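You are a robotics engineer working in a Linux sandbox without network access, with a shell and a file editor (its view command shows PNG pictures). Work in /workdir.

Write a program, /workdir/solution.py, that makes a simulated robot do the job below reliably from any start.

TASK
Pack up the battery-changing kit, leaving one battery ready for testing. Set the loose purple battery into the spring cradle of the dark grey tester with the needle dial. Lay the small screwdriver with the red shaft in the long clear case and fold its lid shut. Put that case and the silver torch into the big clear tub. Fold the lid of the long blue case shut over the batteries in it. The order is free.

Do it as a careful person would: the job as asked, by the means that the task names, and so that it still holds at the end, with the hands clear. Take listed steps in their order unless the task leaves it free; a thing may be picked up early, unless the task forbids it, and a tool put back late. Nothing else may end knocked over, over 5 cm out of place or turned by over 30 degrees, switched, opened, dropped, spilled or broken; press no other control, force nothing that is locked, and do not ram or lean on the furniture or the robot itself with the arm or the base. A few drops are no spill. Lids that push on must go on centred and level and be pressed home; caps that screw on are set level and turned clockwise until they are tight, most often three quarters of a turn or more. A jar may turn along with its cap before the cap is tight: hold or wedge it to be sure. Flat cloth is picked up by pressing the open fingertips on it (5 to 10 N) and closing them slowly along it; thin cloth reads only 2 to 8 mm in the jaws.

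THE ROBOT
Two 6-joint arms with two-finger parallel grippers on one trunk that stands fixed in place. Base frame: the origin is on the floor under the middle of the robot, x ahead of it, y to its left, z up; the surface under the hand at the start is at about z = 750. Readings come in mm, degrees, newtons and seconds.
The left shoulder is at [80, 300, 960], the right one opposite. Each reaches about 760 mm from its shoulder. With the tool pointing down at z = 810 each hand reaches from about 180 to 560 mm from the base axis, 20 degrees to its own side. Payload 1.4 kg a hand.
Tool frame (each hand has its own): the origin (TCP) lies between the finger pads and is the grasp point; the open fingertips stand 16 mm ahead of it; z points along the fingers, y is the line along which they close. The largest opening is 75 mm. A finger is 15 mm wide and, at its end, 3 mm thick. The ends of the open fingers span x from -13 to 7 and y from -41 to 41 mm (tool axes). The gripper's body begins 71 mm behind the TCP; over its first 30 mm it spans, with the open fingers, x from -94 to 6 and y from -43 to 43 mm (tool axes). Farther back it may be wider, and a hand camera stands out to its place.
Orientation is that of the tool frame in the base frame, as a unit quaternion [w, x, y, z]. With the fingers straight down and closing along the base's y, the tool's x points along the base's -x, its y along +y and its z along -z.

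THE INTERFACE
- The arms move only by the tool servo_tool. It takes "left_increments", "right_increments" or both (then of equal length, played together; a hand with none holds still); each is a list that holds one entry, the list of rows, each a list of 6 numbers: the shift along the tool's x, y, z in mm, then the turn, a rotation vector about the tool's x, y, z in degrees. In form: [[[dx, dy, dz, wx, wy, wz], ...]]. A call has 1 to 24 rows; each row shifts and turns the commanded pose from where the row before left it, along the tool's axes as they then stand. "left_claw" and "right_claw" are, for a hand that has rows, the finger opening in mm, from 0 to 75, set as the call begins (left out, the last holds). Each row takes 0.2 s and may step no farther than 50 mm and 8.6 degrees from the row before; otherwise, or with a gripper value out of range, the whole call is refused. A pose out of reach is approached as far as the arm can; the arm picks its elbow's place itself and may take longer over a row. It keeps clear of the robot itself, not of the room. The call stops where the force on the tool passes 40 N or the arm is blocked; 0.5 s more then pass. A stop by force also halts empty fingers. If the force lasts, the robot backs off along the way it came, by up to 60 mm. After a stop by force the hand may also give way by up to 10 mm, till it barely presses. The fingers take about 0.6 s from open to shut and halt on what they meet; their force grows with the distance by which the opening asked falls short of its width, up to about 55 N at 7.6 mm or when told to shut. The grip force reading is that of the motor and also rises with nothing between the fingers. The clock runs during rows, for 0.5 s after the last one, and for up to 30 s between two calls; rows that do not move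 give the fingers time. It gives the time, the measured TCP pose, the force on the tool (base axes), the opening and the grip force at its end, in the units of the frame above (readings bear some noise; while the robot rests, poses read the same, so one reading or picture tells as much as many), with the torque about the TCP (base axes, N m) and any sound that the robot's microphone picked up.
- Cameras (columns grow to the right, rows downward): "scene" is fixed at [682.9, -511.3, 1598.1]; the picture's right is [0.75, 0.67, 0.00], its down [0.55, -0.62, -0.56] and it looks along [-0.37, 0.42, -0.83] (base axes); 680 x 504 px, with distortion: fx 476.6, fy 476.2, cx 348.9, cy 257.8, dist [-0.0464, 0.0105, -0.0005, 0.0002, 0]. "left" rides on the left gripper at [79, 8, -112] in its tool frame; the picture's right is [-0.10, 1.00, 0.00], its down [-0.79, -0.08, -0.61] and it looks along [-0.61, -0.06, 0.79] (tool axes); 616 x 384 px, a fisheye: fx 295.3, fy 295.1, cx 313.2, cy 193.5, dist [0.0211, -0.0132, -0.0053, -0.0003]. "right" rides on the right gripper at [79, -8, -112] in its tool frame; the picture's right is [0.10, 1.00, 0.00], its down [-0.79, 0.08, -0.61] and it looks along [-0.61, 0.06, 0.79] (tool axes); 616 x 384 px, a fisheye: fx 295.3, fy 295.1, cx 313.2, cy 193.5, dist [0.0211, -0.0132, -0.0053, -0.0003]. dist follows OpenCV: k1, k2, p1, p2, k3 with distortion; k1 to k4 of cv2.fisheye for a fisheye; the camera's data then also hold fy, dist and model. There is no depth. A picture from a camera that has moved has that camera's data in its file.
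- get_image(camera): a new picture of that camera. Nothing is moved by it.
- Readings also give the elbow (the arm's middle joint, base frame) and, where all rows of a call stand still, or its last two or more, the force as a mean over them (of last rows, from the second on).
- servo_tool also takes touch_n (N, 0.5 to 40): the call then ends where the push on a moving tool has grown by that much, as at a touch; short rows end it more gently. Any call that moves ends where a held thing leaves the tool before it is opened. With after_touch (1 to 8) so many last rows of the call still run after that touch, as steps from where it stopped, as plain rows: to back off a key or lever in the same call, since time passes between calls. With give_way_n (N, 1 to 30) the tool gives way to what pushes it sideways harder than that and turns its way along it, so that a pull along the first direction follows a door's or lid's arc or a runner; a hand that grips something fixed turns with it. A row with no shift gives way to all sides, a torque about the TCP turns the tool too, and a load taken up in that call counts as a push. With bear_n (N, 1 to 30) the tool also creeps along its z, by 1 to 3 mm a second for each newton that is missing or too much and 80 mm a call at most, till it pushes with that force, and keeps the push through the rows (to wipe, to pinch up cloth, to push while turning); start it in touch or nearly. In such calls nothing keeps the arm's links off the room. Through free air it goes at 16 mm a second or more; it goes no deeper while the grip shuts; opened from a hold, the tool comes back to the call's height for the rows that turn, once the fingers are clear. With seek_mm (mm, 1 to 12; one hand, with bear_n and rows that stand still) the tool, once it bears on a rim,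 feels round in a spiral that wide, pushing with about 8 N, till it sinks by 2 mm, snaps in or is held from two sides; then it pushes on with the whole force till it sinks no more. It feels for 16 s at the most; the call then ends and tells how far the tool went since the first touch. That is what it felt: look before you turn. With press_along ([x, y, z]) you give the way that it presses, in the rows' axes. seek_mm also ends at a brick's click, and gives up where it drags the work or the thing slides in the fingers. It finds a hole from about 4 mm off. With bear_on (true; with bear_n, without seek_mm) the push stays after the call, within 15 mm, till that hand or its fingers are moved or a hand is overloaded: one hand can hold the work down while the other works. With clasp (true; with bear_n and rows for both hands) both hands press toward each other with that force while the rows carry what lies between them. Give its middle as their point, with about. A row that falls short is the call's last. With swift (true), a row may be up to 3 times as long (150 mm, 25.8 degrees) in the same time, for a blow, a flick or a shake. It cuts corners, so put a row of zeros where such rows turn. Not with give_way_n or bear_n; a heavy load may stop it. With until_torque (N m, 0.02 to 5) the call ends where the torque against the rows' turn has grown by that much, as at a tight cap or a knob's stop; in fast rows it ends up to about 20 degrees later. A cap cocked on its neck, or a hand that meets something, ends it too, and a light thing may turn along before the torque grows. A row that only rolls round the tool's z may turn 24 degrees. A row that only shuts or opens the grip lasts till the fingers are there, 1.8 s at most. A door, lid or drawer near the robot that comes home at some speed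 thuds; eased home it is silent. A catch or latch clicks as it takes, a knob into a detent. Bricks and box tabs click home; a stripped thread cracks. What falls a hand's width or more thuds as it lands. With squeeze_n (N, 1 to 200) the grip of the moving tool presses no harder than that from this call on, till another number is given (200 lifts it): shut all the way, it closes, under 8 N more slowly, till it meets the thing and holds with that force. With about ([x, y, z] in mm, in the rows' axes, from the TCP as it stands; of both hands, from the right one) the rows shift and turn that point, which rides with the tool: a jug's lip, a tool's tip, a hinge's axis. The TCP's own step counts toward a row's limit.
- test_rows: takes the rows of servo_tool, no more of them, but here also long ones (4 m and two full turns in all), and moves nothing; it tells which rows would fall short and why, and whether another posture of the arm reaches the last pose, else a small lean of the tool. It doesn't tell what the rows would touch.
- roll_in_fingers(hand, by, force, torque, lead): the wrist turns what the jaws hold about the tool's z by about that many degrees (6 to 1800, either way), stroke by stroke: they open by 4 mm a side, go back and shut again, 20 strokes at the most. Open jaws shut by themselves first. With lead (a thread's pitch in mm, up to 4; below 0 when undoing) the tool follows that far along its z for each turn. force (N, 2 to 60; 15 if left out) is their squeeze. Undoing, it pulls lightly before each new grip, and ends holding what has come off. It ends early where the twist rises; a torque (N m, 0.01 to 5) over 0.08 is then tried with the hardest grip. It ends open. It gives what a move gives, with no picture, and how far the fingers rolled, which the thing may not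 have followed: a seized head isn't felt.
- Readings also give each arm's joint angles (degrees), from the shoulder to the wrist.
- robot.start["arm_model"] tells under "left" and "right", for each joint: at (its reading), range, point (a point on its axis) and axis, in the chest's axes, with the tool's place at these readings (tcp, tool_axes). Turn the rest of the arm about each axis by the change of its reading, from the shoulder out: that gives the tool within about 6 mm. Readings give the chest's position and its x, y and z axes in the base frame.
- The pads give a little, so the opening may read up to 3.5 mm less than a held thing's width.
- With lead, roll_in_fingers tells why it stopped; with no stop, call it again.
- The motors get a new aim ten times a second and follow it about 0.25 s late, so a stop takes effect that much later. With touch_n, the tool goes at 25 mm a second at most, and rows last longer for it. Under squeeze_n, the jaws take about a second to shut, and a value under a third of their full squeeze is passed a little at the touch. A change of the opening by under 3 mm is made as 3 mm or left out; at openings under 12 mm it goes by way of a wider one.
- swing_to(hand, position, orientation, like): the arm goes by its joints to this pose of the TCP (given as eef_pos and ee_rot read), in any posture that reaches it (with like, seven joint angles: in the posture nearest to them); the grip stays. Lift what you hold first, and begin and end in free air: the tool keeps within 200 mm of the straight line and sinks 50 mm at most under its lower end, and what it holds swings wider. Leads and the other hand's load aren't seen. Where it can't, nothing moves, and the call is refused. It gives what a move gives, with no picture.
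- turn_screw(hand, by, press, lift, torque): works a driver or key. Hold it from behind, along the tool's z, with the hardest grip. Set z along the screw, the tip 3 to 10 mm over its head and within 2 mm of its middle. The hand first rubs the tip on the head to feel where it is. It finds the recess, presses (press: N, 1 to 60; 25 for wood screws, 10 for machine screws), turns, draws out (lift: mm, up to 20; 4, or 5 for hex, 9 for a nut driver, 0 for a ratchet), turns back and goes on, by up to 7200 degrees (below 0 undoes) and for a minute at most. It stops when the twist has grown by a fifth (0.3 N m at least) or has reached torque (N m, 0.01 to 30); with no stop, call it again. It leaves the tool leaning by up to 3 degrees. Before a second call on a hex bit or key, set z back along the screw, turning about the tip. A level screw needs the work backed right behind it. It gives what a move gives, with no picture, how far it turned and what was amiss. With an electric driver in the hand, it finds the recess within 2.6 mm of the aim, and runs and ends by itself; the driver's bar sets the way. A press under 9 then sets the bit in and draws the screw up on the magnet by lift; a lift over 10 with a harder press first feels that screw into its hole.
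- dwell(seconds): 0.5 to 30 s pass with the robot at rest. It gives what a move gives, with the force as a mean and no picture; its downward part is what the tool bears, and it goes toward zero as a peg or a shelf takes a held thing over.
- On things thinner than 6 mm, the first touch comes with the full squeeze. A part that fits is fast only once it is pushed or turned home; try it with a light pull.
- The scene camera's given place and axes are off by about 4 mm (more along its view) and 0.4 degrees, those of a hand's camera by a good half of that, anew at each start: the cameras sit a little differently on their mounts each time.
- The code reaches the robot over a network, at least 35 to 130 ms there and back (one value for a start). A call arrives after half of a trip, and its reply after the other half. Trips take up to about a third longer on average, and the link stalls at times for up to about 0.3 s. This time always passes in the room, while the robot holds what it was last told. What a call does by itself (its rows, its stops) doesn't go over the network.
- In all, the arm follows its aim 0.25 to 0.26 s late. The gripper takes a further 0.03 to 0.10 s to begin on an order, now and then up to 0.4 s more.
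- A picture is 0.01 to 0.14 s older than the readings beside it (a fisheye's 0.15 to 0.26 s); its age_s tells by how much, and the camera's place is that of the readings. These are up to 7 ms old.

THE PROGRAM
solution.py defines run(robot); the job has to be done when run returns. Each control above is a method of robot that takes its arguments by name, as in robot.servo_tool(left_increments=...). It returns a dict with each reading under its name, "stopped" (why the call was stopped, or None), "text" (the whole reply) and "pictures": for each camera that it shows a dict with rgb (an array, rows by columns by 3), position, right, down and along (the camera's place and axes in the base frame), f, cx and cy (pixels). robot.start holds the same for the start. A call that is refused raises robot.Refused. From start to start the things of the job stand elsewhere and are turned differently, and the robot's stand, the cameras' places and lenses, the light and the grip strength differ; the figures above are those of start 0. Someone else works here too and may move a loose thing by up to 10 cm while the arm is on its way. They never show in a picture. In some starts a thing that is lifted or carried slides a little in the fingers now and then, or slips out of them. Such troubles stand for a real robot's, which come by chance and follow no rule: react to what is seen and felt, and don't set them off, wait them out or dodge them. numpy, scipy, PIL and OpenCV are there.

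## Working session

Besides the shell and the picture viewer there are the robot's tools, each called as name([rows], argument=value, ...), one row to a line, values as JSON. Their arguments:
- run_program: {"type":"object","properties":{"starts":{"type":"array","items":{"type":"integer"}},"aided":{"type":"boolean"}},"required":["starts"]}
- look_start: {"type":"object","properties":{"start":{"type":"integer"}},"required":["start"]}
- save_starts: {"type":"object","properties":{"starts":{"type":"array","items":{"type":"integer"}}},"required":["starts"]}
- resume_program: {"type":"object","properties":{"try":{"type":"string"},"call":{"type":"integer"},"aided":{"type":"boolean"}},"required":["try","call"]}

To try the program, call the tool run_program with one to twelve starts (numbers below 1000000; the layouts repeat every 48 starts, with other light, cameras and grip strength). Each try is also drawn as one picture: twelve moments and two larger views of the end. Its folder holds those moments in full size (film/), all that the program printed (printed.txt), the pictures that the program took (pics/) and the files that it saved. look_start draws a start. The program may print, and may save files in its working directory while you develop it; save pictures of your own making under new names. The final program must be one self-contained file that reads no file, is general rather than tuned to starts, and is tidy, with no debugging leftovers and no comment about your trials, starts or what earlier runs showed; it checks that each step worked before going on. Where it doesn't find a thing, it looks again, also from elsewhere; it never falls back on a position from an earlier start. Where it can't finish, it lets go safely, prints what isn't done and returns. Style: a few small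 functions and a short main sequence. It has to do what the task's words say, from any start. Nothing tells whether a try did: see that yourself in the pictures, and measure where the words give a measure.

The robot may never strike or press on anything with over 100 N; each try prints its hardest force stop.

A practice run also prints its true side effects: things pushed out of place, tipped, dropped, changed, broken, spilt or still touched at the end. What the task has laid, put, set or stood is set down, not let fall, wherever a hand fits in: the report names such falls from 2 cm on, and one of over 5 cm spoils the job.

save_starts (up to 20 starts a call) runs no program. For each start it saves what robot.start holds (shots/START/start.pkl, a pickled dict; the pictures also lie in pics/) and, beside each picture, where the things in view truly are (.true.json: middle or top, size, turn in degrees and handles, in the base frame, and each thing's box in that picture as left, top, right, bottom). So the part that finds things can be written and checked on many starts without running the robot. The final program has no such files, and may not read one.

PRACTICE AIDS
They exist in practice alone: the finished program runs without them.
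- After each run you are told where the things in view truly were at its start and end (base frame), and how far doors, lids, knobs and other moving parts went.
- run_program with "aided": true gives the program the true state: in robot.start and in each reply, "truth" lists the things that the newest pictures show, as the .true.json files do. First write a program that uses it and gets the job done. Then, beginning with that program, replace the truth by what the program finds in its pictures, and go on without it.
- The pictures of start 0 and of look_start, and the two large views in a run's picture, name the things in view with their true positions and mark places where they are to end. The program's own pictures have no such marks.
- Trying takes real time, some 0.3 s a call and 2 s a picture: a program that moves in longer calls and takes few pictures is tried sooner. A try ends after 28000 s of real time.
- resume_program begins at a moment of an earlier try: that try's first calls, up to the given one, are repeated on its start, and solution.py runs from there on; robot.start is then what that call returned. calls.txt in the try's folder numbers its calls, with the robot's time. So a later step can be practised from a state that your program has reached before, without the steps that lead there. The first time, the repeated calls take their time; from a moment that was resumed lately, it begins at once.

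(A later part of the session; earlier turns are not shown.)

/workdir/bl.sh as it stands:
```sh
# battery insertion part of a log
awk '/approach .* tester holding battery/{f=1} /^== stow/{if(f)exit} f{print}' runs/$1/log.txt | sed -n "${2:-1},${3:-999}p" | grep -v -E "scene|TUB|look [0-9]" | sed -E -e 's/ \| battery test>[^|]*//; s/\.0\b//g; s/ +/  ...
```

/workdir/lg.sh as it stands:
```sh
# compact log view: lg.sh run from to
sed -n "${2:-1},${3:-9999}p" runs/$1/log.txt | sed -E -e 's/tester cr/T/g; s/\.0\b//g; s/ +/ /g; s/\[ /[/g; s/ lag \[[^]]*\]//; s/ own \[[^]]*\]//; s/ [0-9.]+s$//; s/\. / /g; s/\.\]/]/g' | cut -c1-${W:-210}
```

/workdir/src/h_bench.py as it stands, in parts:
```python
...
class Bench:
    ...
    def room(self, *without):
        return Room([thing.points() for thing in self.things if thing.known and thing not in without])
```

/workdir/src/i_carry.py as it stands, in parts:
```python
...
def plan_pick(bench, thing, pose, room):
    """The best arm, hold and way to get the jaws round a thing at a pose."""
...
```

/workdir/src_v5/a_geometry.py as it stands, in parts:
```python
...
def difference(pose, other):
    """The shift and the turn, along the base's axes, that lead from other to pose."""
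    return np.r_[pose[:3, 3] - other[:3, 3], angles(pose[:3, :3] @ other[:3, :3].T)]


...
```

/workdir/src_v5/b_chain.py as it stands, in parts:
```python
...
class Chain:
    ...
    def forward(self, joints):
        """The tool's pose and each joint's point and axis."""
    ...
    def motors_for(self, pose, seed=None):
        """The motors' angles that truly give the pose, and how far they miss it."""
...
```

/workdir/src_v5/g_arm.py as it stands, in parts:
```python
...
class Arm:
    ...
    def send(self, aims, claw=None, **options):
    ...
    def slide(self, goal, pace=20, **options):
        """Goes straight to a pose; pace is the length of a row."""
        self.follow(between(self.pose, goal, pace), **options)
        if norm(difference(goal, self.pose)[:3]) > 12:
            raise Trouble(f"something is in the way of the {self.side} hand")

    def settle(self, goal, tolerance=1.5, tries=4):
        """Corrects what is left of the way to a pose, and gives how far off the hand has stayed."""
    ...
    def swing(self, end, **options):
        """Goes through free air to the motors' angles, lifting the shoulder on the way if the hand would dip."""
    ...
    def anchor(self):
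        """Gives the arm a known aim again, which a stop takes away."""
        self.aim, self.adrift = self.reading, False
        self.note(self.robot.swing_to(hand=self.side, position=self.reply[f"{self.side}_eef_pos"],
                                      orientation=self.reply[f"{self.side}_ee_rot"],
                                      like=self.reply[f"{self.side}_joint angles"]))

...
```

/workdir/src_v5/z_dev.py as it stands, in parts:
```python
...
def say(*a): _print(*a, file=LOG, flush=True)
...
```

```bash
cd /workdir && grep -n "settled" runs/019_start42/log.txt | cut -c1-130 | head -40; W=200 bash lg.sh 019_start42 216 400 | sed -E 's/stops so far: 1, the hardest at 40 N//; s/ t[0-9.]+ / /; s/ z \[[^]]*\] F/ F/; s/\| battery test>[^|]*//' | grep -v -E "scene [0-9]|look|search" | cut -c1-150 | head -120
```

```text
32:   settled [-0.5  0.   1.5  0.  -0.2  0. ] lag [-0.3  0.1 -0.  -0.1 -0.3  0.3]
55:   settled [ 1.1  0.8  0.  -0.1  0.2 -0. ] lag [ 0.5 -0.9 -0.1 -0.3  0.6  0.4]
61:   settled [-3.4 -2.5  0.7 -0.5  0.8 -0.3] lag [ 0.6  2.  -0.2 -2.1 -0.4 -0.9]
76:   settled [ 0.9  0.7 -1.3  0.  -0.1 -0. ] lag [ 0.3  0.2 -0.5  0.7  0.  -0.1]
82:   settled [-2.3 -1.7  0.6 -0.3  0.3 -0. ] lag [ 0.7  1.8 -1.2 -1.5 -0.4 -0.5]
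94:   settled [-0.9  1.   0.8 -0.1 -0.2  0.3] lag [ 0.2  1.2 -1.4  0.1  0.3  0.4]
96:   settled [ 1.1  0.5 -0.3 -0.  -0.  -0.1] lag [ 0.3  0.8 -0.  -0.2  0.3  0.4]
118:   settled [ 1.9 -2.6  2.5 -0.4 -0.5 -0.1] lag [-0.5 -1.2  1.3 -0.6 -0.3 -0.4]
139:   settled [ 0.7 -1.2  1.  -0.2  0.1 -0.5] lag [ 0.3  0.5  0.3 -0.2 -0.3 -0.5]
145:   settled [ 3.9 -1.   5.9 -0.3 -0.5  0.1] lag [-0.4 -1.6  2.6 -1.6 -0.3 -0.4]
159:   settled [ 1.6  0.4 -0.1 -0.2 -0.3  0.2] lag [-0.4 -1.1  1.  -0.4 -0.6 -0.6]
165:   settled [ 4.2 -1.9  7.6 -0.3 -0.6 -0.1] lag [-0.5 -1.5  2.9 -1.8 -0.5 -0.5]
177:   settled [-0.9 -0.8  0.7  0.3  0.6  0.6] lag [ 0.2  0.4  0.8 -1.2  0.1  0.2]
183:   settled [ 2.2 -2.5  2.2  0.1 -0.4  0. ] lag [ 0.1 -1.8  2.3 -1.3 -0.3  0.3]
197:   settled [ 1.3  0.4 -1.1 -0.   0.2  0.3] lag [-0.  -1.6  1.6 -1.2 -0.5 -0.2]
203:   settled [ 1.8 -1.   0.   0.1 -0.2  0.1] lag [ 0.1 -1.9  2.1 -1.2 -0.6 -0.3]
207:   settled [ 3.2 -0.5  6.4 -0.1 -0.5  0.2] lag [-0.3 -1.3  2.2 -1.5 -0.6  0.1]
237:   settled [ 3.1  0.5  1.8 -0.  -0.4  0.5] lag [-0.  -1.5  1.6 -0.9 -0.5  0.1]
243:   settled [-0.3 -3.3 -0.4  0.  -0.2 -0.2] lag [ 0.1 -1.6  1.4 -0.8 -0.9 -0.2]
269:   settled [ 0.  -2.  -1.2 -0.   0.3 -0.2] lag [ 0.2 -1.8  1.8 -1.  -0.5 -0.4]
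275:   settled [ 1.3 -0.  -0.7 -0.1 -0.   0.2] lag [-0.3 -1.7  1.5 -0.9 -0.4 -0.4]
301:   settled [ 3.  -2.3  1.6 -0.1 -0.3  0.2] lag [ 0.3 -2.   2.5 -1.3  0.2  0.2]
304:   settled [ 1.2 -0.8  0.4  0.   0.   0.1] lag [ 0.1 -1.2  1.9 -1.  -0.5 -0.4]
330:   settled [ 2.2 -0.5 -1.7 -0.1  0.1 -0. ] lag [-0.5 -2.1  2.2 -1.3 -0.7 -0.4]
336:   settled [ 3.  -1.6  1.2 -0.1 -0.4  0. ] lag [-0.3 -2.1  2.6 -1.2 -0.7 -0.3]
366:   settled [ 3.7 -1.2  1.9 -0.1 -0.4  0. ] lag [-0.2 -2.   2.9 -1.6 -0.6 -0.4]
383:   settled [ 5.3 -1.9  3.3 -0.3 -0.4  0. ] lag [-0.5 -2.6  4.3 -2.4 -0.5 -0.4]
400:   settled [ 3.  -1.   3.5 -0.2 -0.6 -0. ] lag [-0.6 -1.4  1.9 -1.1 -0.4  0.1]
406:   settled [ 3.3 -1.   1.4 -0.  -0.4 -0.1] lag [ 0.1 -2.   2.6 -1.5 -0.6 -0.5]
418:   settled [ 3.4 -1.1 -1.7 -0.  -0.1 -0.2] lag [-0.5 -2.6  3.1 -1.6 -0.6 -0.5]
422:   settled [ 2.6 -2.4  2.9 -0.1 -0.2  0. ] lag [-0.3 -1.9  2.9 -1.9  0.4 -0.6]
441:   settled [-1.3 -0.5 -1.  -0.2  0.5  0.4] lag [ 0.6  0.9 -0.5  0.2 -0.   0.1]
447:   settled [ 0.9 -0.2 -2.3  0.  -0.2 -0.1] lag [-0.2 -0.3 -1.2  0.6 -0.1  0. ]
459:   settled [ 1.3 -0.1 -0.4 -0.1  0.  -0.1] lag [ 0.3  0.1  0.8 -1.3  0.3  0.2]
463:   settled [-0.   2.6  0.7  0.9  0.4 -0.4] lag [-0.3  0.4  1.5 -1.   1.9 -0.2]
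482:   settled [ 0.4 -0.6 -0.5 -0.  -0.2 -0. ] lag [ 0.1 -0.7 -0.8  0.1 -0.1  0.3]
486:   settled [ 0.2  0.4 -0.5  0.1 -0.1  0. ] lag [ 0.1  0.1 -0.6  0.3 -0.3 -0.1]
498:   settled [ 0.3  0.2 -1.5 -0.1  0.1 -0. ] lag [-0.5 -1.7  0.8 -0.2  0.5 -0.5]
502:   settled [ 0.4 -0.2 -0.8  0.1 -0.1 -0.3] lag [-0.  -0.3 -0.9 -0.2  0.6  0.1]
 #156 l (628.9 -15.9 911.4) F [-8.8 4.3 -2.8] gap 18.6 0 
 #157 l (516.7 41.9 906.6) F [4.6 -2.3 -0.2] gap 74.9 0 
 #159 l (628.6 -20.5 908.4) F [-7.7 4.3 -1 ] gap 74.9 0 
 OFF [-2.5 3.9 8.5] [-3.1 -1.8 3.3] TRUE [0.1 1 4 ] yaw -6 span 25
 approach left tester holding None cost 6.1 goal (647.2 -42.2 779.8) x [29.5 78.3 -54.8] z [50.1 -61.5 -60.9]
 #161 l (614.6 -2.1 902.6) F [5.7 -3.1 1.5] gap 74.9 0.1 
 #164 l (615.1 -1.4 902.7) F [2 -1.1 -1 ] gap 8.3 0.1 
 #165 l (632.2 -21.7 799.3) F [-6.3 3.8 2 ] gap 8.3 0 
 #167 l (633.2 -23.1 801) F [5.2 -2.5 -1 ] gap 8.3 0 
 #168 l (633.4 -22.7 801.2) F [4.1 -2.9 -1.3] gap 8.3 0 
 #169 l (633.5 -22.7 801.3) F [3.7 -2.5 -2.2] gap 8.3 0.2 
 #170 l (634.1 -21.3 801.1) F [5 -2.5 -1.6] gap 8.3 0.1 
 settled [3.1 0.5 1.8 -0 -0.4 0.5]
 #171 l (641.2 -38.5 793.9) F [-12.7 7.2 3.2] gap 8.3 0.1 
 #172 l (641.7 -37.3 794.4) F [9.6 -5.6 -2.5] gap 8.3 0.2 
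 #173 l (644 -32.3 793.1) F [-0.1 -0.6 -1.2] gap 8.3 0 
 #174 l (643.8 -32.7 793.3) F [2.2 0.3 -2 ] gap 8.3 0.1 
 #175 l (641.1 -37.6 793.5) F [4.4 -1.1 -2.4] gap 8.3 0 
 settled [-0.3 -3.3 -0.4 0 -0.2 -0.2]
 #176 l (648.9 -38 790.5) F [-7 3.1 2 ] gap 8.3 0.1  | battery>659,-56,770,-90/22 
 #177 l (656.6 -24.1 782.4) F [-1.8 0.1 8.4] gap 8.6 1.7  | battery>668,-51,769,-92/19 | tester>667,-51,760,-85 | tester sprin>3.7 | bat
 pressed [2.4 0.3 -7.6] [9.5 9.5 2.6 1 -0.9 3.5]
 #178 l (659.2 -28 788.8) F [-7.4 4.1 1.3] gap 8.3 0.2  | tester sprin>3.4
 #179 l (615.2 -1.4 900.4) F [4.3 -3 -2.5] gap 8.3 0 
 #180 l (501 60 906.4) F [3.9 -1.6 -0.1] gap 74.9 0 
 #182 l (617.4 -0.9 906.2) F [-4.7 3 0 ] gap 74.9 0.1 
 OFF [-2.6 4.4 4.1] [-3.1 -2.6 3.4] TRUE [0.1 1 2 ] yaw -6 span 19
 approach left tester holding None cost 6.1 goal (658.3 -36.5 779.8) x [32.3 77.1 -54.8] z [47.8 -63.3 -60.9]
 #184 l (628.9 3.6 906.2) F [-7.1 2 0 ] gap 74.9 0.1 
 #187 l (629.2 3.2 904.6) F [-5.3 2 -0.3] gap 9.6 0.1 
 #188 l (644.8 -17.5 799.2) F [-6.2 3.7 2.9] gap 9.6 0.1 
 #190 l (644.7 -18.5 800.5) F [5.2 -3.2 -3.1] gap 9.6 0 
 #191 l (645.8 -15.9 800) F [2.4 -1.1 -0.7] gap 9.6 0 
 #192 l (643.1 -14.9 797.4) F [6.2 -3 -2.7] gap 9.6 0.1 
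 #193 l (642.9 -17.8 798) F [2.8 -0.6 -2.4] gap 9.6 0 
 settled [0 -2 -1.2 -0 0.3 -0.2]
 #194 l (654.4 -36.4 791.3) F [-14.8 8.2 2.6] gap 9.6 0 
 #195 l (653.5 -36.4 788.4) F [7.7 -4.1 -1.3] gap 9.6 0 
 #196 l (654.1 -36.1 790.6) F [7.4 -4.1 -1.8] gap 9.6 0.1 
 #197 l (654.4 -35.2 790.2) F [0.9 -0.8 -1.6] gap 9.6 0.1 
 #198 l (654.5 -35.3 791) F [6.4 -2.8 -3.2] gap 9.6 0 
 settled [1.3 -0 -0.7 -0.1 -0 0.2]
 #199 l (661.8 -37.4 789.2) F [-5.5 2 1.5] gap 9.6 0.1  | battery>670,-52,768,-91/19 | tester>669,-52,760,-85 | tester sprin>3.7 | batte
 #200 l (671.7 -23 778.6) F [-3.7 0.3 6.9] gap 9.3 1  | battery>686,-44,767,-90/18 | tester>687,-44,760,-88 | tester sprin>3.1 | battery t
 pressed [2.4 0.2 -7.6] [12.7 11.9 -1.2 1.5 -0.8 3.8]
 #201 l (674.3 -25.4 783.6) F [-8.3 4.1 1.4] gap 9 0.1 
 #202 l (626.3 4 900.8) F [11.2 -6 -0.5] gap 9 0.1 
 #203 l (512.2 65.9 905.1) F [3.7 -2.8 -1.5] gap 74.9 0 
 #205 l (629.7 4.1 907.9) F [-7.2 3.8 -0.7] gap 74.9 0 
 OFF [-3.1 -0.5 1.9] [-3.1 -2.4 3.6] TRUE [-0 -1 0] yaw -2 span 18
 approach left tester holding None cost 6.3 goal (675.8 -31.3 780) x [34.2 85.6 -38.8] z [59 -51.7 -62 ]
 #207 l (660.6 -16.1 908.8) F [-7.1 4.2 -1 ] gap 74.9 0 
 #210 l (660.3 -16.8 908.9) F [-5 3.1 0.6] gap 8 0.1 
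 #211 l (659.4 -19.5 802.6) F [1.8 0.2 2.1] gap 8 0.1 
 #213 l (660.5 -18 802) F [3.7 -2.2 -1.4] gap 8 0 
 #214 l (661.8 -15.3 802.4) F [12.7 -6.6 -4 ] gap 8 0.1 
 #215 l (660.9 -15.5 801.2) F [3.9 -2.2 -1.7] gap 8 0.2 
 #216 l (660.1 -17.1 801.5) F [6.3 -2.5 -2 ] gap 8 0.1 
 settled [3 -2.3 1.6 -0.1 -0.3 0.2]
 #217 l (669.5 -34.8 790.3) F [-8.4 5.5 0.9] gap 8 0.1 
 #218 l (669 -35 790.5) F [-1.7 1.5 0.1] gap 8 0.1 
 settled [1.2 -0.8 0.4 0 0 0.1]
 #219 l (677.2 -36.8 787.3) F [-8.6 4.1 1.4] gap 8 0 
 #220 l (679.5 -27.1 778.1) F [-6.1 2 8.1] gap 8.3 2  | battery>693,-42,767,-90/18 | tester>693,-42,760,-89 
 pressed [2.9 0.1 -7.4] [4.9 6.9 -1.9 0.4 0.3 2.4]
 #221 l (681.1 -30.1 783.4) F [2.8 -1 0.3] gap 8 0.1  | tester>695,-42,760,-89 | tester sprin>2.8 
 #222 l (657.9 -16.2 898.5) F [-5.9 2.1 -3.4] gap 8 0 
 #223 l (544.6 44.6 908.5) F [4.4 -2.7 -0.8] gap 74.9 0.2 
 #225 l (660.2 -15.8 906.3) F [-8.8 4.7 -0.7] gap 74.9 0.1 
 OFF [-2.5 -1 1.9] [-2.6 -1.3 3.6] TRUE [-0 -1 0] yaw -1 span 18
 approach left tester holding None cost 8.2 goal (684.8 -25.9 778.4) x [44.9 74.8 -48.9] z [51.3 -66.4 -54.4]
 #227 l (668.8 -5.1 897.5) F [7.6 -4.5 -1.5] gap 74.9 0 
 #230 l (669.3 -5.6 901.6) F [5.8 -2.8 -0.8] gap 8 0.1 
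 #231 l (668.4 -7.9 791.6) F [-3 2 2.2] gap 8 0 
 #233 l (668.7 -8 792.7) F [2.3 -1.3 -2.5] gap 8 0.1 
 #234 l (670.1 -6.8 793.9) F [0.9 -0.1 -1.3] gap 8 0.1 
 #235 l (670.2 -6.5 793.8) F [2.6 -1.2 -1 ] gap 8 0 
 #236 l (670.2 -6.5 794.1) F [2.2 -1.5 -2.7] gap 8 0.1 
 settled [2.2 -0.5 -1.7 -0.1 0.1 -0 ]
 #237 l (679.8 -30.4 788.8) F [-9.5 4 1.9] gap 8 0 
 #238 l (679.8 -31.6 790.4) F [5.3 -2.7 -1.9] gap 8 0.1 
 #239 l (679.9 -32 790.3) F [8 -3.2 -3.1] gap 8 0.1 
 #240 l (679.9 -30.7 789.7) F [6.8 -2.9 -2.7] gap 8 0 
 #241 l (679.7 -31.4 789.6) F [6.4 -3.9 -2.3] gap 8 0 
 settled [3 -1.6 1.2 -0.1 -0.4 0 ]
 #242 l (687.8 -34.2 787.9) F [-9.2 4.5 3 ] gap 8 0.1  | battery>695,-43,767,-90/18
 #243 l (696.1 -20.3 784.1) F [-8.3 2.2 8.4] gap 7.7 0.1  | battery>701,-39,767,-90/18 | tester>700,-39,760,-89 
 pressed [2.9 0.1 -7.4] [12.6 9.4 5.7 0.5 -1.6 3.6]
 #244 l (700.6 -23.9 790.5) F [-3.6 1.2 0 ] gap 8 0.1 
 #245 l (672.1 -4.7 910.8) F [-4.8 2.9 -2.4] gap 8 0.1 
!! load_battery: the battery does not sit in the cradle
 #246 l (553.8 49.6 908) F [4.1 -2 -0.8] gap 74.9 0 
 #248 l (670.8 -8.8 906) F [-8.3 3 -0.6] gap 74.9 0 
 OFF [-1.6 1.2 0.2] [-1.7 0 2.5] TRUE [0 0 0] yaw -1 span 18
== state stow_case at call 249
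== stow_case t 343.5 call 249
 approach left clear case holding None cost 1.3 goal (553.1 92.4 772) x [-34.5 -93.8 0 ] z [9.8 -3.6 -99.5]
 #250 l (526.4 102.6 912) F [7.8 -1.7 1.9] gap 74.9 0.1 
 #251 l (525.1 103.7 911.1) F [-2.2 -0.1 -0.1] gap 74.9 0.1 
 #254 l (524.5 104 911.1) F [-0.9 0.1 -0.1] gap 74.9 0.1 
 #255 l (554.6 92.3 805.8) F [-7.7 2.9 0.8] gap 74.9 0 
 #257 l (553.1 92.8 802.1) F [-6.3 1.6 -0.7] gap 74.9 0 
 #258 l (553.4 92.6 805.1) F [-6.3 2.4 -0.6] gap 74.9 0.1 
 #259 l (554.1 92.4 805.7) F [4.7 -1.9 -1.3] gap 74.9 0.1 
 #260 l (554.1 92.4 805.7) F [4.3 -1.8 -0.2] gap 74.9 0 
 settled [3.7 -1.2 1.9 -0.1 -0.4 0 ]
 #261 l (557 91.1 791.2) F [6.6 -0.9 7.9] gap 74.9 0 
!! stow_case: something is in the way of the left hand
 approach left clear case holding None cost 1.3 goal (553.5 92.4 772) x [-35.2 -93.6 0 ] z [9.8 -3.7 -99.5]
 #262 l (524.3 103.2 907.6) F [-4.4 0.9 -3.1] gap 74.9 0 
 #263 l (527.3 104.8 912.3) F [5.6 -1.6 0.6] gap 74.9 0.1 
 #266 l (527 104.9 912.1) F [5.9 -2 1 ] gap 74.9 0 
 #267 l (557.2 89 804.7) F [-7.6 3 0 ] gap 74.9 0 
 #269 l (552.5 90.1 799.6) F [12 -3.7 -0.6] gap 74.9 0.1 
 #270 l (552.8 93.7 801) F [-5.2 1.4 -3.8] gap 74.9 0 
 #271 l (553.9 93 802.1) F [6 -2.9 -1.8] gap 74.9 0.1 
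 #272 l (555.9 91.2 807.1) F [13.8 -5 -0.1] gap 74.9 0 
 settled [5.3 -1.9 3.3 -0.3 -0.4 0 ]
 #273 l (559.3 89.2 792.8) F [-0.5 0.2 8.9] gap 74.9 0.1 
!! stow_case: something is in the way of the left hand
```

```bash
cd /workdir && cat build.py; head -c 600 runs/019_start42/calls.txt; ls runs/019_start42; cat d1.txt d2.txt | cut -c1-170 | grep -v " ok " ; cat d1.txt d2.txt | wc -l
cat > ex6.py <<'EOF'
def probe(bench):
    arm = bench.arms[0]; case = bench.clear_case
    plan = plan_pick(bench, case, case.pose, bench.room(case))
    for k in range(2):
        arm.swing(arm.chain.motors_for(plan.route.top)[0])
        if k: arm.anchor()
        for j in range(2):
            for p in (plan.route.near, plan.route.top):
                arm.slide(p, rest=2); say("LAG", k, (arm.aim - arm.reading).round(2).tolist(), difference(arm.chain.forward(arm.aim)[0], arm.chain.forward(arm.reading)[0]))
                arm.settle(p, tries=2)
    arm.anchor()
    rng = np.random.default_rng(0); base = arm.aim
    for i in range(40):
        arm.send([base + 2 * rng.choice([-1, 1], 6), base, base]); say("WALK", i, difference(arm.chain.forward(arm.aim)[0], arm.chain.forward(arm.reading)[0]))
EOF
python3 build.py "dict(steps=['probe'],resume='/workdir/runs/019_start42/state_stow_case.pkl')" ex6.py
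```

```text
import glob,sys
parts=[open(f).read().strip('\n') for f in sorted(glob.glob('/workdir/src/[a-y]_*.py'))]
s='\n\n\n'.join(parts)+'\n'
if sys.argv[1:]!=['final']:
    s+='\n\nDEV = %s\n'%(sys.argv[1] if sys.argv[1:] else '{}')+open('/workdir/src/z_dev.py').read()
    for f in sys.argv[2:]: s+='\n'+open(f).read()
open('/workdir/solution.py','w').write(s); compile(s,'solution.py','exec'); print(s.count('\n'),'lines')
1 1.4 s servo_tool
2 3.7 s servo_tool
3 3.8 s get_image
4 6.7 s servo_tool
5 6.8 s get_image
6 9.7 s servo_tool
7 9.8 s get_image
8 12.3 s servo_tool
9 12.4 s get_image
10 16.4 s servo_tool
11 16.6 s get_image
12 19.6 s servo_tool
13 21.1 s servo_tool
14 23.5 s servo_tool
15 23.7 s get_image
16 26.5 s servo_tool
17 26.9 s get_image
18 29.7 s servo_tool
19 29.8 s get_image
20 32.1 s servo_tool
21 32.2 s get_image
22 36.3 s servo_tool
23 36.4 s get_image
24 39.5 s servo_tool
25 39.6 s get_image
26 54.4 s servo_tool
27 54.5 s get_image
28 54.8 s get_image
29 56.7 s servo_tool
30 58.3 s servo_toolcalls.txt
film
film.png
log.txt
pics
printed.txt
shots.pkl
solution.py
state_load_battery.pkl
state_return_tub.pkl
state_shut_blue_case.pkl
state_shut_clear_case.pkl
state_stow_case.pkl
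state_stow_screwdriver.pkl
state_stow_torch.pkl
load_battery: neither hand can take the battery to its place
4 [True, True, True, False, True, True, True] battery [ 23. -74.] [732.  88.] 0 screw:r 0 3 0 clear:l 0 0 clear:r 0 5 torch:r 0 6 cpu 13.0
load_battery: neither hand can take the battery to its place
38 [True, True, True, False, True, True, True] tester [ 52. -60.] [706.  16.] 0 screw:l 0 3 0 clear:l 0 0 clear:r 0 4 torch:r 0 3 cpu 6.0
stow_screwdriver: neither hand can take the screwdriver to its place
19 [True, False, True, True, True, True, True] screwdriver [ 88. -25.] [302. 189.] 0 0 batte:l 0 0 batte:l 0 4 3 clear:l 2 2 torch:l 2 1 cpu 5.1
stow_torch: neither hand can take the torch to its place
21 [True, True, True, True, True, False, True] tub [-39.  34.] [ 379. -117.] 0 screw:l 3 3 0 batte:l 0 0 batte:l 0 5 3 clear:l 0 2 cpu 10.9
load_battery: neither hand can take the battery to its place
41 [True, True, True, False, True, True, True] tester [ -4. -50.] [550. -16.] 0 screw:l 0 3 0 clear:l 0 0 clear:r 0 2 torch:r 2 1 cpu 6.1
load_battery: neither hand can take the battery to its place
47 [True, True, True, False, True, True, True] battery [81. -5.] [744. 168.] 0 screw:l 0 3 0 clear:l 0 0 clear:r 0 5 torch:r 0 4 cpu 10.3
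54
1825 lines
```

resume_program(try="019_start42", call=249, aided=true)

```text
start 42: the program ran to its end; ended at 431 s after 63 calls; force stops 1, the hardest at 40 N; side effects: none; picture: runs/020_start42/film.png
truly, at the start (base frame, mm): doubtful battery middle [694.0, 57.0, 757.0], turned -45.0 degrees; tester cradle top [654.0, -45.0, 760.0], turned -90.0 degrees; small screwdriver middle [320.0, -86.0, 757.0], turned -115.0 degrees; clear case top [544.0, 68.0, 754.0], turned 69.0 degrees; clear case lid middle [504.0, 83.0, 804.0], turned to 95.0 degrees (shut 0.0, open 95.0); clear case middle [544.0, 68.0, 759.0], turned 69.0 degrees; clear plastic tub middle [598.0, -238.0, 808.0], turned 1.0 degrees; torch middle [321.0, -425.0, 772.0], turned 100.0 degrees; blue case lid middle [533.0, -532.0, 808.0], turned to 90.0 degrees (shut 0.0, open 95.0); new battery middle [470.0, -466.0, 761.0], turned -88.0 degrees; new battery middle [486.0, -468.0, 761.0], turned -91.0 degrees; new battery middle [503.0, -474.0, 761.0], turned 94.0 degrees; blue case middle [490.0, -532.0, 760.0], turned -90.0 degrees; remote control middle [662.0, 540.0, 763.0], turned -86.0 degrees; notebook middle [680.0, -530.0, 756.0], turned -6.0 degrees; reverse button middle [696.0, 534.0, 777.0], slid to -0.0 (shut 0.0, open 2.0)
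truly, at the end (base frame, mm): doubtful battery middle [700.0, -38.0, 767.0], turned -90.0 degrees; tester cradle top [700.0, -38.0, 760.0], turned -89.0 degrees; small screwdriver middle [553.0, 67.0, 761.0], turned -112.0 degrees; clear case top [544.0, 68.0, 754.0], turned 69.0 degrees; clear case lid middle [545.0, 67.0, 774.0], turned to -0.0 degrees (shut 0.0, open 95.0); clear case middle [544.0, 68.0, 759.0], turned 69.0 degrees; clear plastic tub middle [598.0, -238.0, 808.0], turned 1.0 degrees; torch middle [321.0, -425.0, 772.0], turned 100.0 degrees; blue case lid middle [489.0, -532.0, 775.0], turned to -0.0 degrees (shut 0.0, open 95.0); tester cradle spring middle [700.0, -11.0, 767.0], slid to 2.8 (shut 0.0, open 6.0); test button middle [724.0, -35.0, 773.0], slid to -0.0 (shut 0.0, open 3.0); tester needle middle [752.0, -24.0, 774.0], turned to -50.0 degrees (shut -50.0, open 50.0); battery tester middle [736.0, -35.0, 764.0], turned -89.0 degrees; new battery middle [470.0, -466.0, 761.0], turned -88.0 degrees; blue case middle [490.0, -532.0, 760.0], turned -90.0 degrees; new battery middle [486.0, -468.0, 761.0], turned -91.0 degrees
truly, parts that move: clear case lid turns from 0 (shut) to 95 (open) degrees: 95 at the start, -0 to 95 on the way, -0 at the end; blue case lid turns from 0 (shut) to 95 (open) degrees: 90 at the start, -0 to 90 on the way, -0 at the end; reverse button slides from 0 (shut) to 2 (open) mm: -0 at the start, -0 to -0 on the way, -0 at the end; test button slides from 0 (shut) to 3 (open) mm: -0 at the start, -0 to -0 on the way, -0 at the end; pink case lid turns from 0 (shut) to 95 (open) degrees: -0 at the start, -0 to -0 on the way, -0 at the end; tester cradle spring slides from 0 (shut) to 6 (open) mm: 2.8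 at the start, 2.8 to 2.8 on the way, 2.8 at the end; tester needle turns from -50 (shut) to 50 (open) degrees: -50 at the start, -50 to -50 on the way, -50 at the end
```

```bash
cd /workdir && grep -E "LAG|WALK|settled" runs/020_start42/log.txt | cut -c1-120; sed -n 245,262p runs/019_start42/calls.txt | tr '\n' ';'
```

```text
LAG 0 [-0.02, -0.42, 1.89, -1.75, -0.47, -0.47] [-1.1 -0.8 -4.1 -0.5 -0.2 -0.5]
   settled [ 3.2 -1.8  0.4 -0.1 -0.5 -0.1] lag [-0.3 -1.8  2.  -0.8 -0.6 -0.2]
LAG 0 [-0.38, -1.81, 1.53, -0.7, -0.28, -0.53] [-0.6  2.8  8.3 -0.5 -0.9 -0.2]
   settled [ 2.6 -0.4  2.3 -0.  -0.5 -0.1] lag [-0.6 -1.6  2.1 -1.2 -0.5 -0.5]
LAG 0 [-0.01, -0.94, 3.06, -2.42, -0.34, -0.11] [-1.9 -0.3 -4.9 -0.4 -0.2 -0.1]
   settled [ 4.  -1.1  0.6 -0.2 -0.4  0.3] lag [-0.5 -2.   2.5 -1.2 -0.3 -0.7]
LAG 0 [-0.43, -2.48, 3.05, -1.76, -0.23, -0.68] [-1.   3.5  7.1 -0.5 -1.1 -0.3]
   settled [ 4.4 -1.1  2.6 -0.  -0.4  0.2] lag [-0.6 -2.5  3.8 -2.1 -0.5 -0.8]
LAG 1 [0.22, 0.79, -0.39, -0.22, -0.2, 0.28] [-0.2 -2.6 -4.9 -0.2  0.3  0. ]
   settled [-0.  -0.   0.9 -0.  -0.1 -0. ] lag [ 0.4  0.8 -0.4 -0.2 -0.2  0.3]
LAG 1 [-0.13, -0.57, -0.69, 0.6, -0.17, -0.36] [ 0.5  0.6  7.9 -0.3 -0.6 -0.2]
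   settled [ 0.5  0.5 -1.1 -0.1 -0.   0.2] lag [-0.3 -0.6 -0.7  0.6 -0.2 -0.4]
LAG 1 [0.16, 0.45, 0.07, -0.5, 0.2, 0.23] [ 0.2 -1.  -4.4  0.2 -0.   0.1]
   settled [-0.1 -0.7  0.1 -0.   0.1 -0. ] lag [ 0.3  0.5  0.1 -0.5  0.2  0.2]
LAG 1 [0.01, -0.57, -1.03, 0.41, 0.21, -0.2] [ 2.4 -0.1  9.3 -0.1 -1.2 -0.2]
   settled [ 0.  -1.   1.3 -0.1 -0.1 -0. ] lag [ 0.5 -0.2  0.4 -0.4 -0.3  0.2]
WALK 0 [ 1.9  3.4  2.5  0.1 -0.5  0.4]
WALK 1 [-1.  -1.4  0.8 -0.2  0.3 -0.4]
WALK 2 [ 2.1  3.1  0.4 -0.2 -0.5 -0.1]
WALK 3 [ 1.3  2.9  2.4 -0.3 -0.4  0.4]
WALK 4 [ 0.9 -2.9  9.  -0.6 -0.9 -0.5]
WALK 5 [-0.9  1.9 -4.4  0.4  0.7  0.1]
WALK 6 [-2.9 -0.5 -4.3  0.3  0.8  0.1]
WALK 7 [-0.3 -2.2  3.6 -0.1  0.1 -0.4]
WALK 8 [ 1.1 -3.1 10.2 -0.4 -1.2 -0.5]
WALK 9 [-0.9  0.6  4.8 -0.5 -0.3 -0.1]
WALK 10 [ 1.8 -1.   8.3 -0.6 -1.   0.5]
WALK 11 [ 3.9  1.4  8.1  0.1 -0.9  0.4]
WALK 12 [ 1.7 -2.2 -1.2  0.3 -0.2 -0.4]
WALK 13 [ 2.1  0.4 -1.5 -0.   0.   0.6]
WALK 14 [ 2.7 -0.7  8.8 -0.7 -0.9  0.5]
WALK 15 [-0.8 -3.3  6.  -0.4 -0.3 -0.3]
WALK 16 [-2.2 -1.9 -3.   0.4  0.6 -0.5]
WALK 17 [ 0.5 -1.8 -2.3  0.2  0.1  0. ]
WALK 18 [ 1.1  0.9  0.8 -0.1  0.2  0.4]
WALK 19 [ 3.3 -0.5  9.6 -0.7 -0.9  0.3]
WALK 20 [ 2.2  0.3 -3.7 -0.1  0.3  0.5]
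WALK 21 [ 2.8 -0.   5.3 -0.4 -0.6 -0.1]
WALK 22 [ 4.2  2.6 -5.1  0.3 -0.   0.6]
WALK 23 [ 1.4  2.7 -5.1  0.   0.6 -0.2]
WALK 24 [ 0.7 -1.2 -5.   0.3  0.1  0.1]
WALK 25 [ 2.6 -2.8 -1.6 -0.  -0.3 -0.4]
WALK 26 [ 0.9  1.3  2.  -0.2 -0.3  0. ]
WALK 27 [-2.2 -0.8 -3.4  0.4  0.4 -0.4]
WALK 28 [-0.9 -2.6 -4.9  0.   0.4 -0.5]
WALK 29 [ 1.8  0.8  6.7 -0.  -0.7 -0.1]
WALK 30 [ 5.3  1.4  8.8 -0.6 -1.3  0.3]
WALK 31 [ 1.7 -0.6  6.6 -0.4 -0.8 -0.6]
WALK 32 [ 5.  -2.3 -1.8  0.1 -0.4 -0.6]
WALK 33 [ 0.7 -0.9  0.2  0.4  0.3 -0.2]
WALK 34 [ 2.1 -0.2  2.8 -0.3 -0.2  0.3]
WALK 35 [ 1.2 -2.7  5.  -0.2 -0.7 -0.5]
WALK 36 [ 4.3  1.3  1.2  0.1 -0.6  0. ]
WALK 37 [ 2.9  2.5 -4.4  0.3  0.1  0.7]
WALK 38 [ 0.3 -0.9  4.8 -0.4 -0.4 -0.7]
WALK 39 [-0.7 -3.5 -5.2 -0.1  0.6 -0.1]
245 338.4 s servo_tool;246 340.9 s servo_tool;247 341.1 s get_image;248 343.5 s servo_tool;249 343.6 s get_image;250 354.5 s servo_tool;251 355.8 s servo_tool;252 355.9 s get_image;253 356.3 s get_image;254 357.2 s servo_tool;255 359.4 s servo_tool;256 359.6 s get_image;257 360.9 s servo_tool;258 361.8 s servo_tool;259 362.6 s servo_tool;260 363.4 s servo_tool;261 365.1 s servo_tool;262 372.2 s servo_tool;
```

```bash
cd /workdir; for s in 4 17 22 23 29; do echo "== $s"; bash bl.sh 019_start$s | grep -E "OFF|PLATE|LET GO|pressed|!!|T>|approach" | sed -E 's/#[0-9]+ \([^)]*\) F \[[^]]*\]//; s/\| inhand.*//' | cut -c1-130; done
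```

```text
== 4
 approach left tester holding battery cost 3.4 goal (650.6 2.3 788.6) x [35.7 92.7 -11.5] z [56.6 -31.2 -76.3]
  gap 13 27.3 B>653,-15,774,-91/32 | T>654,-15,-89 
 PLATE at [25.3 -0.7 16.6] TRUE [-0 -1 7] yaw -2 span 32
  gap 13 28.4 B>654,-19,770,-90/22 | T>655,-19,-88 | spr>3.6
  gap 19.1 0 B>657,-20,770,-91/20 | T>657,-20,-88 | spr>3.3
 LET GO TRUE [0 0 3] yaw -3 span 20
 OFF [-0.2 2.3 4.9] [-0.4 -2.1 3.4] TRUE [0 0 3] yaw -4 span 19
 approach left tester holding None cost 4.7 goal (645.5 -11.7 782.9) x [17.9 93.5 -30.7] z [54.6 -35.4 -76 ]
  gap 8.4 1.2 B>662,-20,767,-88/14 | T>662,-20,-88 | spr>3
 pressed [2.4 0.1 -7.6] [-0.2 4.9 -3.5 -0.2 0.7 1 ]
  gap 8.1 0.3 B>664,-20,767,-88/14 | T>664,-20,-88
 OFF [-1 0.4 0.2] [-1 0.3 1.7] TRUE [0 0 0] yaw 0 span 14
== 17
 approach left tester holding battery cost 6.9 goal (604.8 85.5 790.3) x [22.9 97.3 -0.1] z [54.4 -12.8 -82.9]
 PLATE at [25 0 18.9] TRUE [0 0 10] yaw -2 span 35
  gap 13 30.4 B>605,60,769,-91/23 | T>604,60,-88 | spr>3.5
  gap 19 0.1 B>607,59,769,-91/22 | T>606,59,-88
 LET GO TRUE [0 1 2] yaw -3 span 22
 OFF [-0.3 2.9 2.4] [-0.5 -1 3.2] TRUE [0 1 2] yaw -3 span 21
 approach left tester holding None cost 2.9 goal (605.8 62.1 786.9) x [1.7 -100 -0 ] z [32.6 0.6 -94.6]
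 pressed [1.3 0 -7.9] [2.6 3.3 -3.2 1.1 -0.5 -0 ]
 OFF [-0.3 1.6 0.5] [-0.4 1 2.4] TRUE [0.1 2 0 ] yaw 0 span 16
== 22
 approach left tester holding battery cost 2.6 goal (596.5 32.1 789.9) x [25.4 96.7 2 ] z [62 -14.7 -77.1]
  gap 12.9 26.4 B>604,15,777,-91/34 | T>604,15,-89 
 PLATE at [24.7 -0 20.1] TRUE [0 0 10] yaw -2 span 34
  gap 12.9 25.8 B>604,8,769,-91/24 | T>604,8,-87 | spr>3.5
 LET GO TRUE [0 1 2] yaw -4 span 24
  gap 19 0 B>600,10,769,-93/24 | T>599,10,-89
 OFF [-0.4 3.7 2.6] [-0.6 -1 2 ] TRUE [0 1 2] yaw -4 span 24
 approach left tester holding None cost 3.1 goal (591.4 14.2 786.5) x [-4.4 -98.3 18 ] z [32.3 -18.5 -92.8]
  gap 8.4 1.7 B>603,13,767,-91/20 | T>603,13,-90
 pressed [1.3 0 -7.9] [3.8 7.6 -4 2.6 -1.1 0.3]
 OFF [-0.5 1.7 0.2] [-0.5 -0 2 ] TRUE [0 0 0] yaw -2 span 20
== 23
 approach left tester holding battery cost 2.6 goal (613.9 166.8 789.9) x [24.8 96.9 2 ] z [62 -14.3 -77.1]
  gap 12.9 28.9 B>629,141,774,-91/35 | T>627,142,-87
  gap 12.9 28.8 B>630,134,775,-88/34 | T>627,134,-83
  gap 12.9 28.5 B>632,130,774,-84/35 | T>629,130,-81 | tub>503,-75,808,-92/116
  gap 12.9 29.2 B>631,125,775,-81/35 | T>630,126,-79 | tub>503,-81,808,-93/116
!! load_battery: the battery does not get to the plate
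 approach left None holding battery cost 0 goal (578.2 291.7 768.2) x [-46.3 80.2 -37.7] z [18.8 -32.6 -92.6]
  gap 12.9 28.2 B>607,150,893,-90/35 | T>619,131,-85
 approach left battery holding None cost 0 goal (577.1 292.8 767.6) x [-41.9 73.7 -53 ] z [26.2 -46.1 -84.8]
 approach left tester holding battery cost 7.5 goal (613.4 151.2 791.4) x [17.9 97.7 -11.3] z [61.4 -20.1 -76.3]
!! load_battery: the tester has been moved
 approach left tester holding battery cost 7.5 goal (605.1 157.8 791.4) x [28.6 95.2 -11.3] z [58.8 -26.7 -76.3]
 PLATE at [25.2 -0 16.8] TRUE [0.9 -1.1 7 ] yaw -1 span 33
  gap 12.9 28 B>620,126,773,-87/24 | T>622,126,-85 | spr>3.3
  gap 12.9 27.5 B>618,126,771,-87/23 | T>620,126,-86
  gap 19.1 0 B>622,126,771,-87/24 | T>624,126,-86
 LET GO TRUE [-0.1 -2 4 ] yaw -1 span 24
  gap 19.1 0 B>620,126,771,-87/24 | T>622,127,-86
 OFF [-0.6 -0.7 6.4] [-0.7 -2.5 3.6] TRUE [0.9 -2.1 4 ] yaw -1 span 24
 approach left tester holding None cost 2.9 goal (609.6 130.1 786.9) x [7.9 -99.7 -0 ] z [32.5 2.6 -94.6]
 pressed [1.3 0.1 -7.9] [-0.1 4.7 -5 1.3 0.2 -0.5]
 OFF [-0.5 -0.3 0.3] [-0.5 -1 2.2] TRUE [-0 0 0] yaw 0 span 20
== 29
 approach left tester holding battery cost 3.6 goal (545.6 269.8 788.7) x [26.1 96.5 2.1] z [61.9 -15 -77.1]
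  gap 13 27.5 B>554,249,778,-91/35 | T>554,250,-88
 PLATE at [24.9 0.5 20.2] TRUE [1 -0 11] yaw -3 span 35
  gap 13 27.3 B>554,243,770,-90/25 | T>554,243,-87 | spr>3.6
  gap 18.9 0.1 B>557,244,770,-91/24 | T>557,244,-87
 LET GO TRUE [0 0 3] yaw -4 span 24
 OFF [-0.3 3.3 4.7] [-0.6 -1.9 2.8] TRUE [0.1 1 3 ] yaw -5 span 23
 approach left tester holding None cost 2.9 goal (547.4 243.8 786.9) x [4.8 -99.9 -0 ] z [32.5 1.6 -94.6]
  gap 8.1 0.9 B>561,244,767,-88/18 | T>561,244,-86
 pressed [1.3 0.1 -7.9] [1.6 4.9 -2.5 1.8 -0.1 0.3]
 OFF [-0.2 1.2 0.6] [-0.2 -0.4 1.5] TRUE [0 0 0] yaw -1 span 18
```

```bash
cd /workdir && bash bl.sh 019_start23 1 34 | cut -c1-190; grep -n -B1 -A12 "approach left battery" runs/019_start23/log.txt | sed -n 18,50p | sed -E 's/ z \[[^]]*\] F/ F/; s/ +/ /g' | cut -c1-150
```

```text
 approach left tester holding battery cost 2.6 goal (613.9 166.8 789.9) x [24.8 96.9 2 ] z [62 -14.3 -77.1]
 #104 (562.9 315.5 901.5) F [-5.8 -2.2 -3.7] gap 12.9 29.3 B>577,295,888,-60/14 | inhand [11.3 2 -2.1]
 #105 (592.8 172.8 909.7) F [5.6 -1.5 -1.1] gap 12.9 29.2 B>608,153,893,-90/35 | inhand [10.5 5.1 -6 ]
 search ['TORCH'] (308.3 -87.8 750) yaw -88.5 agree 0.35 moved [-0.5 0.1 0.7]
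 search ['TESTER'] (621.2 152.1 750) yaw -90.1 agree 0.99 moved [-0.3 0.4 -0.3]
 #108 (590.3 171.6 810.9) F [0.2 -0.3 1.8] gap 12.9 29 B>605,151,796,-91/34 | inhand [10.5 6 -4.5]
 search ['TESTER'] (621.3 152.4 750) yaw -90.5 agree 0.96 moved [0.1 0.3 -0.4]
 #110 (592 172.7 812.3) F [-2.5 -0.1 1.2] gap 12.9 29.3 B>607,152,797,-91/34 | inhand [10.7 5.9 -5.1]
 #111 (593.4 173.2 814.2) F [-0.4 0.8 1.1] gap 12.9 29.3 B>608,153,799,-91/35 | inhand [10.2 5.5 -4.7]
 settled [-0.7 0.8 -0.4 0.1 0.1 0 ]
 #112 (616.1 167.3 798.2) F [-7.3 2.2 1.3] gap 12.9 29.2 B>631,146,783,-91/34 | inhand [11.4 5.8 -4.7]
 #113 (613.7 167.8 794.8) F [2.4 -2 0.7] gap 12.9 28.8 B>628,147,779,-91/34 | inhand [11 5.1 -5 ]
 #114 (611.3 170.1 793.6) F [4.4 -1.1 -1.3] gap 12.9 29.4 B>626,150,777,-91/34 | inhand [10.7 4.9 -5.6]
 #115 (612.1 168 794.5) F [-3.3 1.4 -0.7] gap 12.9 29.2 B>627,148,778,-91/34 | inhand [10.4 5 -5.9]
 #116 (613.8 167.6 796.2) F [2.6 -0.6 -0.7] gap 12.9 29.6 B>629,147,780,-91/35 | inhand [10.9 5.3 -5.7]
 settled [-0.1 0.1 -0.7 0 -0.1 0 ]
 #117 (613.9 167.3 789.4) F [-4.3 2.5 3 ] gap 12.9 28.5 B>629,146,774,-91/34 | inhand [11.4 6 -5 ]
 settled [-0 -0.2 -0.5 -0.1 0.1 0.1]
 #118 (614 161.4 789.5) F [-4.4 2.3 0.9] gap 12.9 28.9 B>629,141,774,-91/35 | T>627,142,-87| inhand [10.5 5.6 -5.1]
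 search ['TESTER'] (621.7 146.8 750) yaw -87.8 agree 0.77 moved [0.4 -5.6 2.7]
 #120 (613.7 153.9 790.5) F [0 1 1.6] gap 12.9 28.8 B>630,134,775,-88/34 | T>627,134,-83| inhand [10.9 5.8 -5.3]
 search ['TESTER'] (622.1 139 750) yaw -83.9 agree 0.76 moved [0.4 -7.7 3.9]
 #122 (614.3 148.2 789.6) F [-4.5 3.8 2.2] gap 12.9 28.5 B>632,130,774,-84/35 | T>629,130,-81 | tub>503,-75,808,-92/116| inhand [10.4 5.7 -5.5]
 search ['TESTER'] (623.8 135 750) yaw -81.5 agree 0.86 moved [1.7 -4 2.4]
 #124 (613.2 142.6 790.3) F [-4.4 3.4 1.7] gap 12.9 29.2 B>631,125,775,-81/35 | T>630,126,-79 | tub>503,-81,808,-93/116| inhand [10.3 5.8 -4.9]
 search ['TESTER'] (624.2 130.4 750) yaw -79.5 agree 0.76 moved [0.4 -4.6 2.1]
!! load_battery: the battery does not get to the plate
136- #95 t149.9 l (563.9 315.8 906.9) F [-6. -1.6 -0.5] gap 74.9 0.1 
137- look 32 (#96) own [-0.31, -0.16, 0.13, 0.03, -0.09, -0.03] matches 236 0.2s
138- scene 33
139- search ['BATTERY'] (584.8 280.8 750.0) yaw -60.5 agree 0.95 moved [-0.2 0.4 -0.8] 0.0s
140- #98 t153.2 l (564.5 316.7 907.0) F [-2.2 -0.6 -0.6] gap 24.2 0.0 
141- #99 t155.5 l (570.7 305.2 797.8) F [0.6 0.7 2.2] gap 24.2 0.0 
142- look 34 (#100) own [-0.26, 0.55, 0.3, 0.01, -0.05, 0.07] matches 142 0.2s
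143- search ['BATTERY'] (585.0 280.6 750.0) yaw -60.4 agree 0.89 moved [ 0.2 -0.2 0.1] 0.0s
144- settled [-0.6 0.9 -0.5 -0. -0. 0.2] lag [ 0.4 0.8 -0.2 0.2 0.3 0. ]
145- #101 t157.1 l (575.3 293.5 766.4) F [-7.9 0.9 0.3] gap 24.2 0.0 
146- #102 t157.9 l (577.1 292.9 767.5) F [-12.5 -0.2 1.7] gap 24.2 0.0 
147- settled [-0.6 -0.5 -1.1 -0. 0.2 -0.2] lag [ 0.1 0.7 -0.6 0.1 -0.3 -0.1]
--
200- search ['BATTERY'] (587.8 274.0 750.0) yaw -60.4 agree 0.89 moved [-0.1 -5.6 -0.4] 0.0s
201: approach left battery holding None cost 0.0 goal (577.1 292.8 767.6) x [-41.9 73.7 -53. ] z [ 26.2 -46.1 -84.8]
202- #140 t202.1 l (548.8 340.8 902.2) F [7. 0.4 0.7] gap 74.9 0.1 
203- look 45 (#141) own [-0.02, -0.36, -0.27, 0.02, 0.02, -0.01] matches 150 0.2s
204- scene 46
205- search ['BATTERY'] (587.7 273.9 750.0) yaw -60.1 agree 0.88 moved [-0. -0.1 0.3] 0.0s
206- #143 t204.7 l (548.4 339.9 903.1) F [-2. -0.4 -0.9] gap 24.6 0.1 
207- #144 t206.8 l (567.9 307.9 794.4) F [-0.4 1. 2.3] gap 24.6 0.1 
208- look 47 (#145) own [0.17, 0.57, 0.33, 0.04, -0.03, 0.08] matches 73 0.2s
209- search ['BATTERY'] (588.2 273.7 750.0) yaw -60.0 agree 0.86 moved [ 0.5 -0.2 0. ] 0.2s
210- settled [-0.6 -0.1 -0.5 0. 0.2 0. ] lag [ 0.3 0.5 0.6 -0.5 0.4 0.2]
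211- #146 t208.6 l (577.7 292.8 767.9) F [-3.6 1.4 1.8] gap 24.6 0.0 
212- settled [ 0.3 0.4 0.3 0.1 -0.2 -0. ] lag [ 0.4 0.8 -0.5 -0.3 0.3 0.4]
213- #147 t209.8 l (579.2 292.8 767.1) F [-7.9 -0.9 2.5] gap 12.9 27.8 
```

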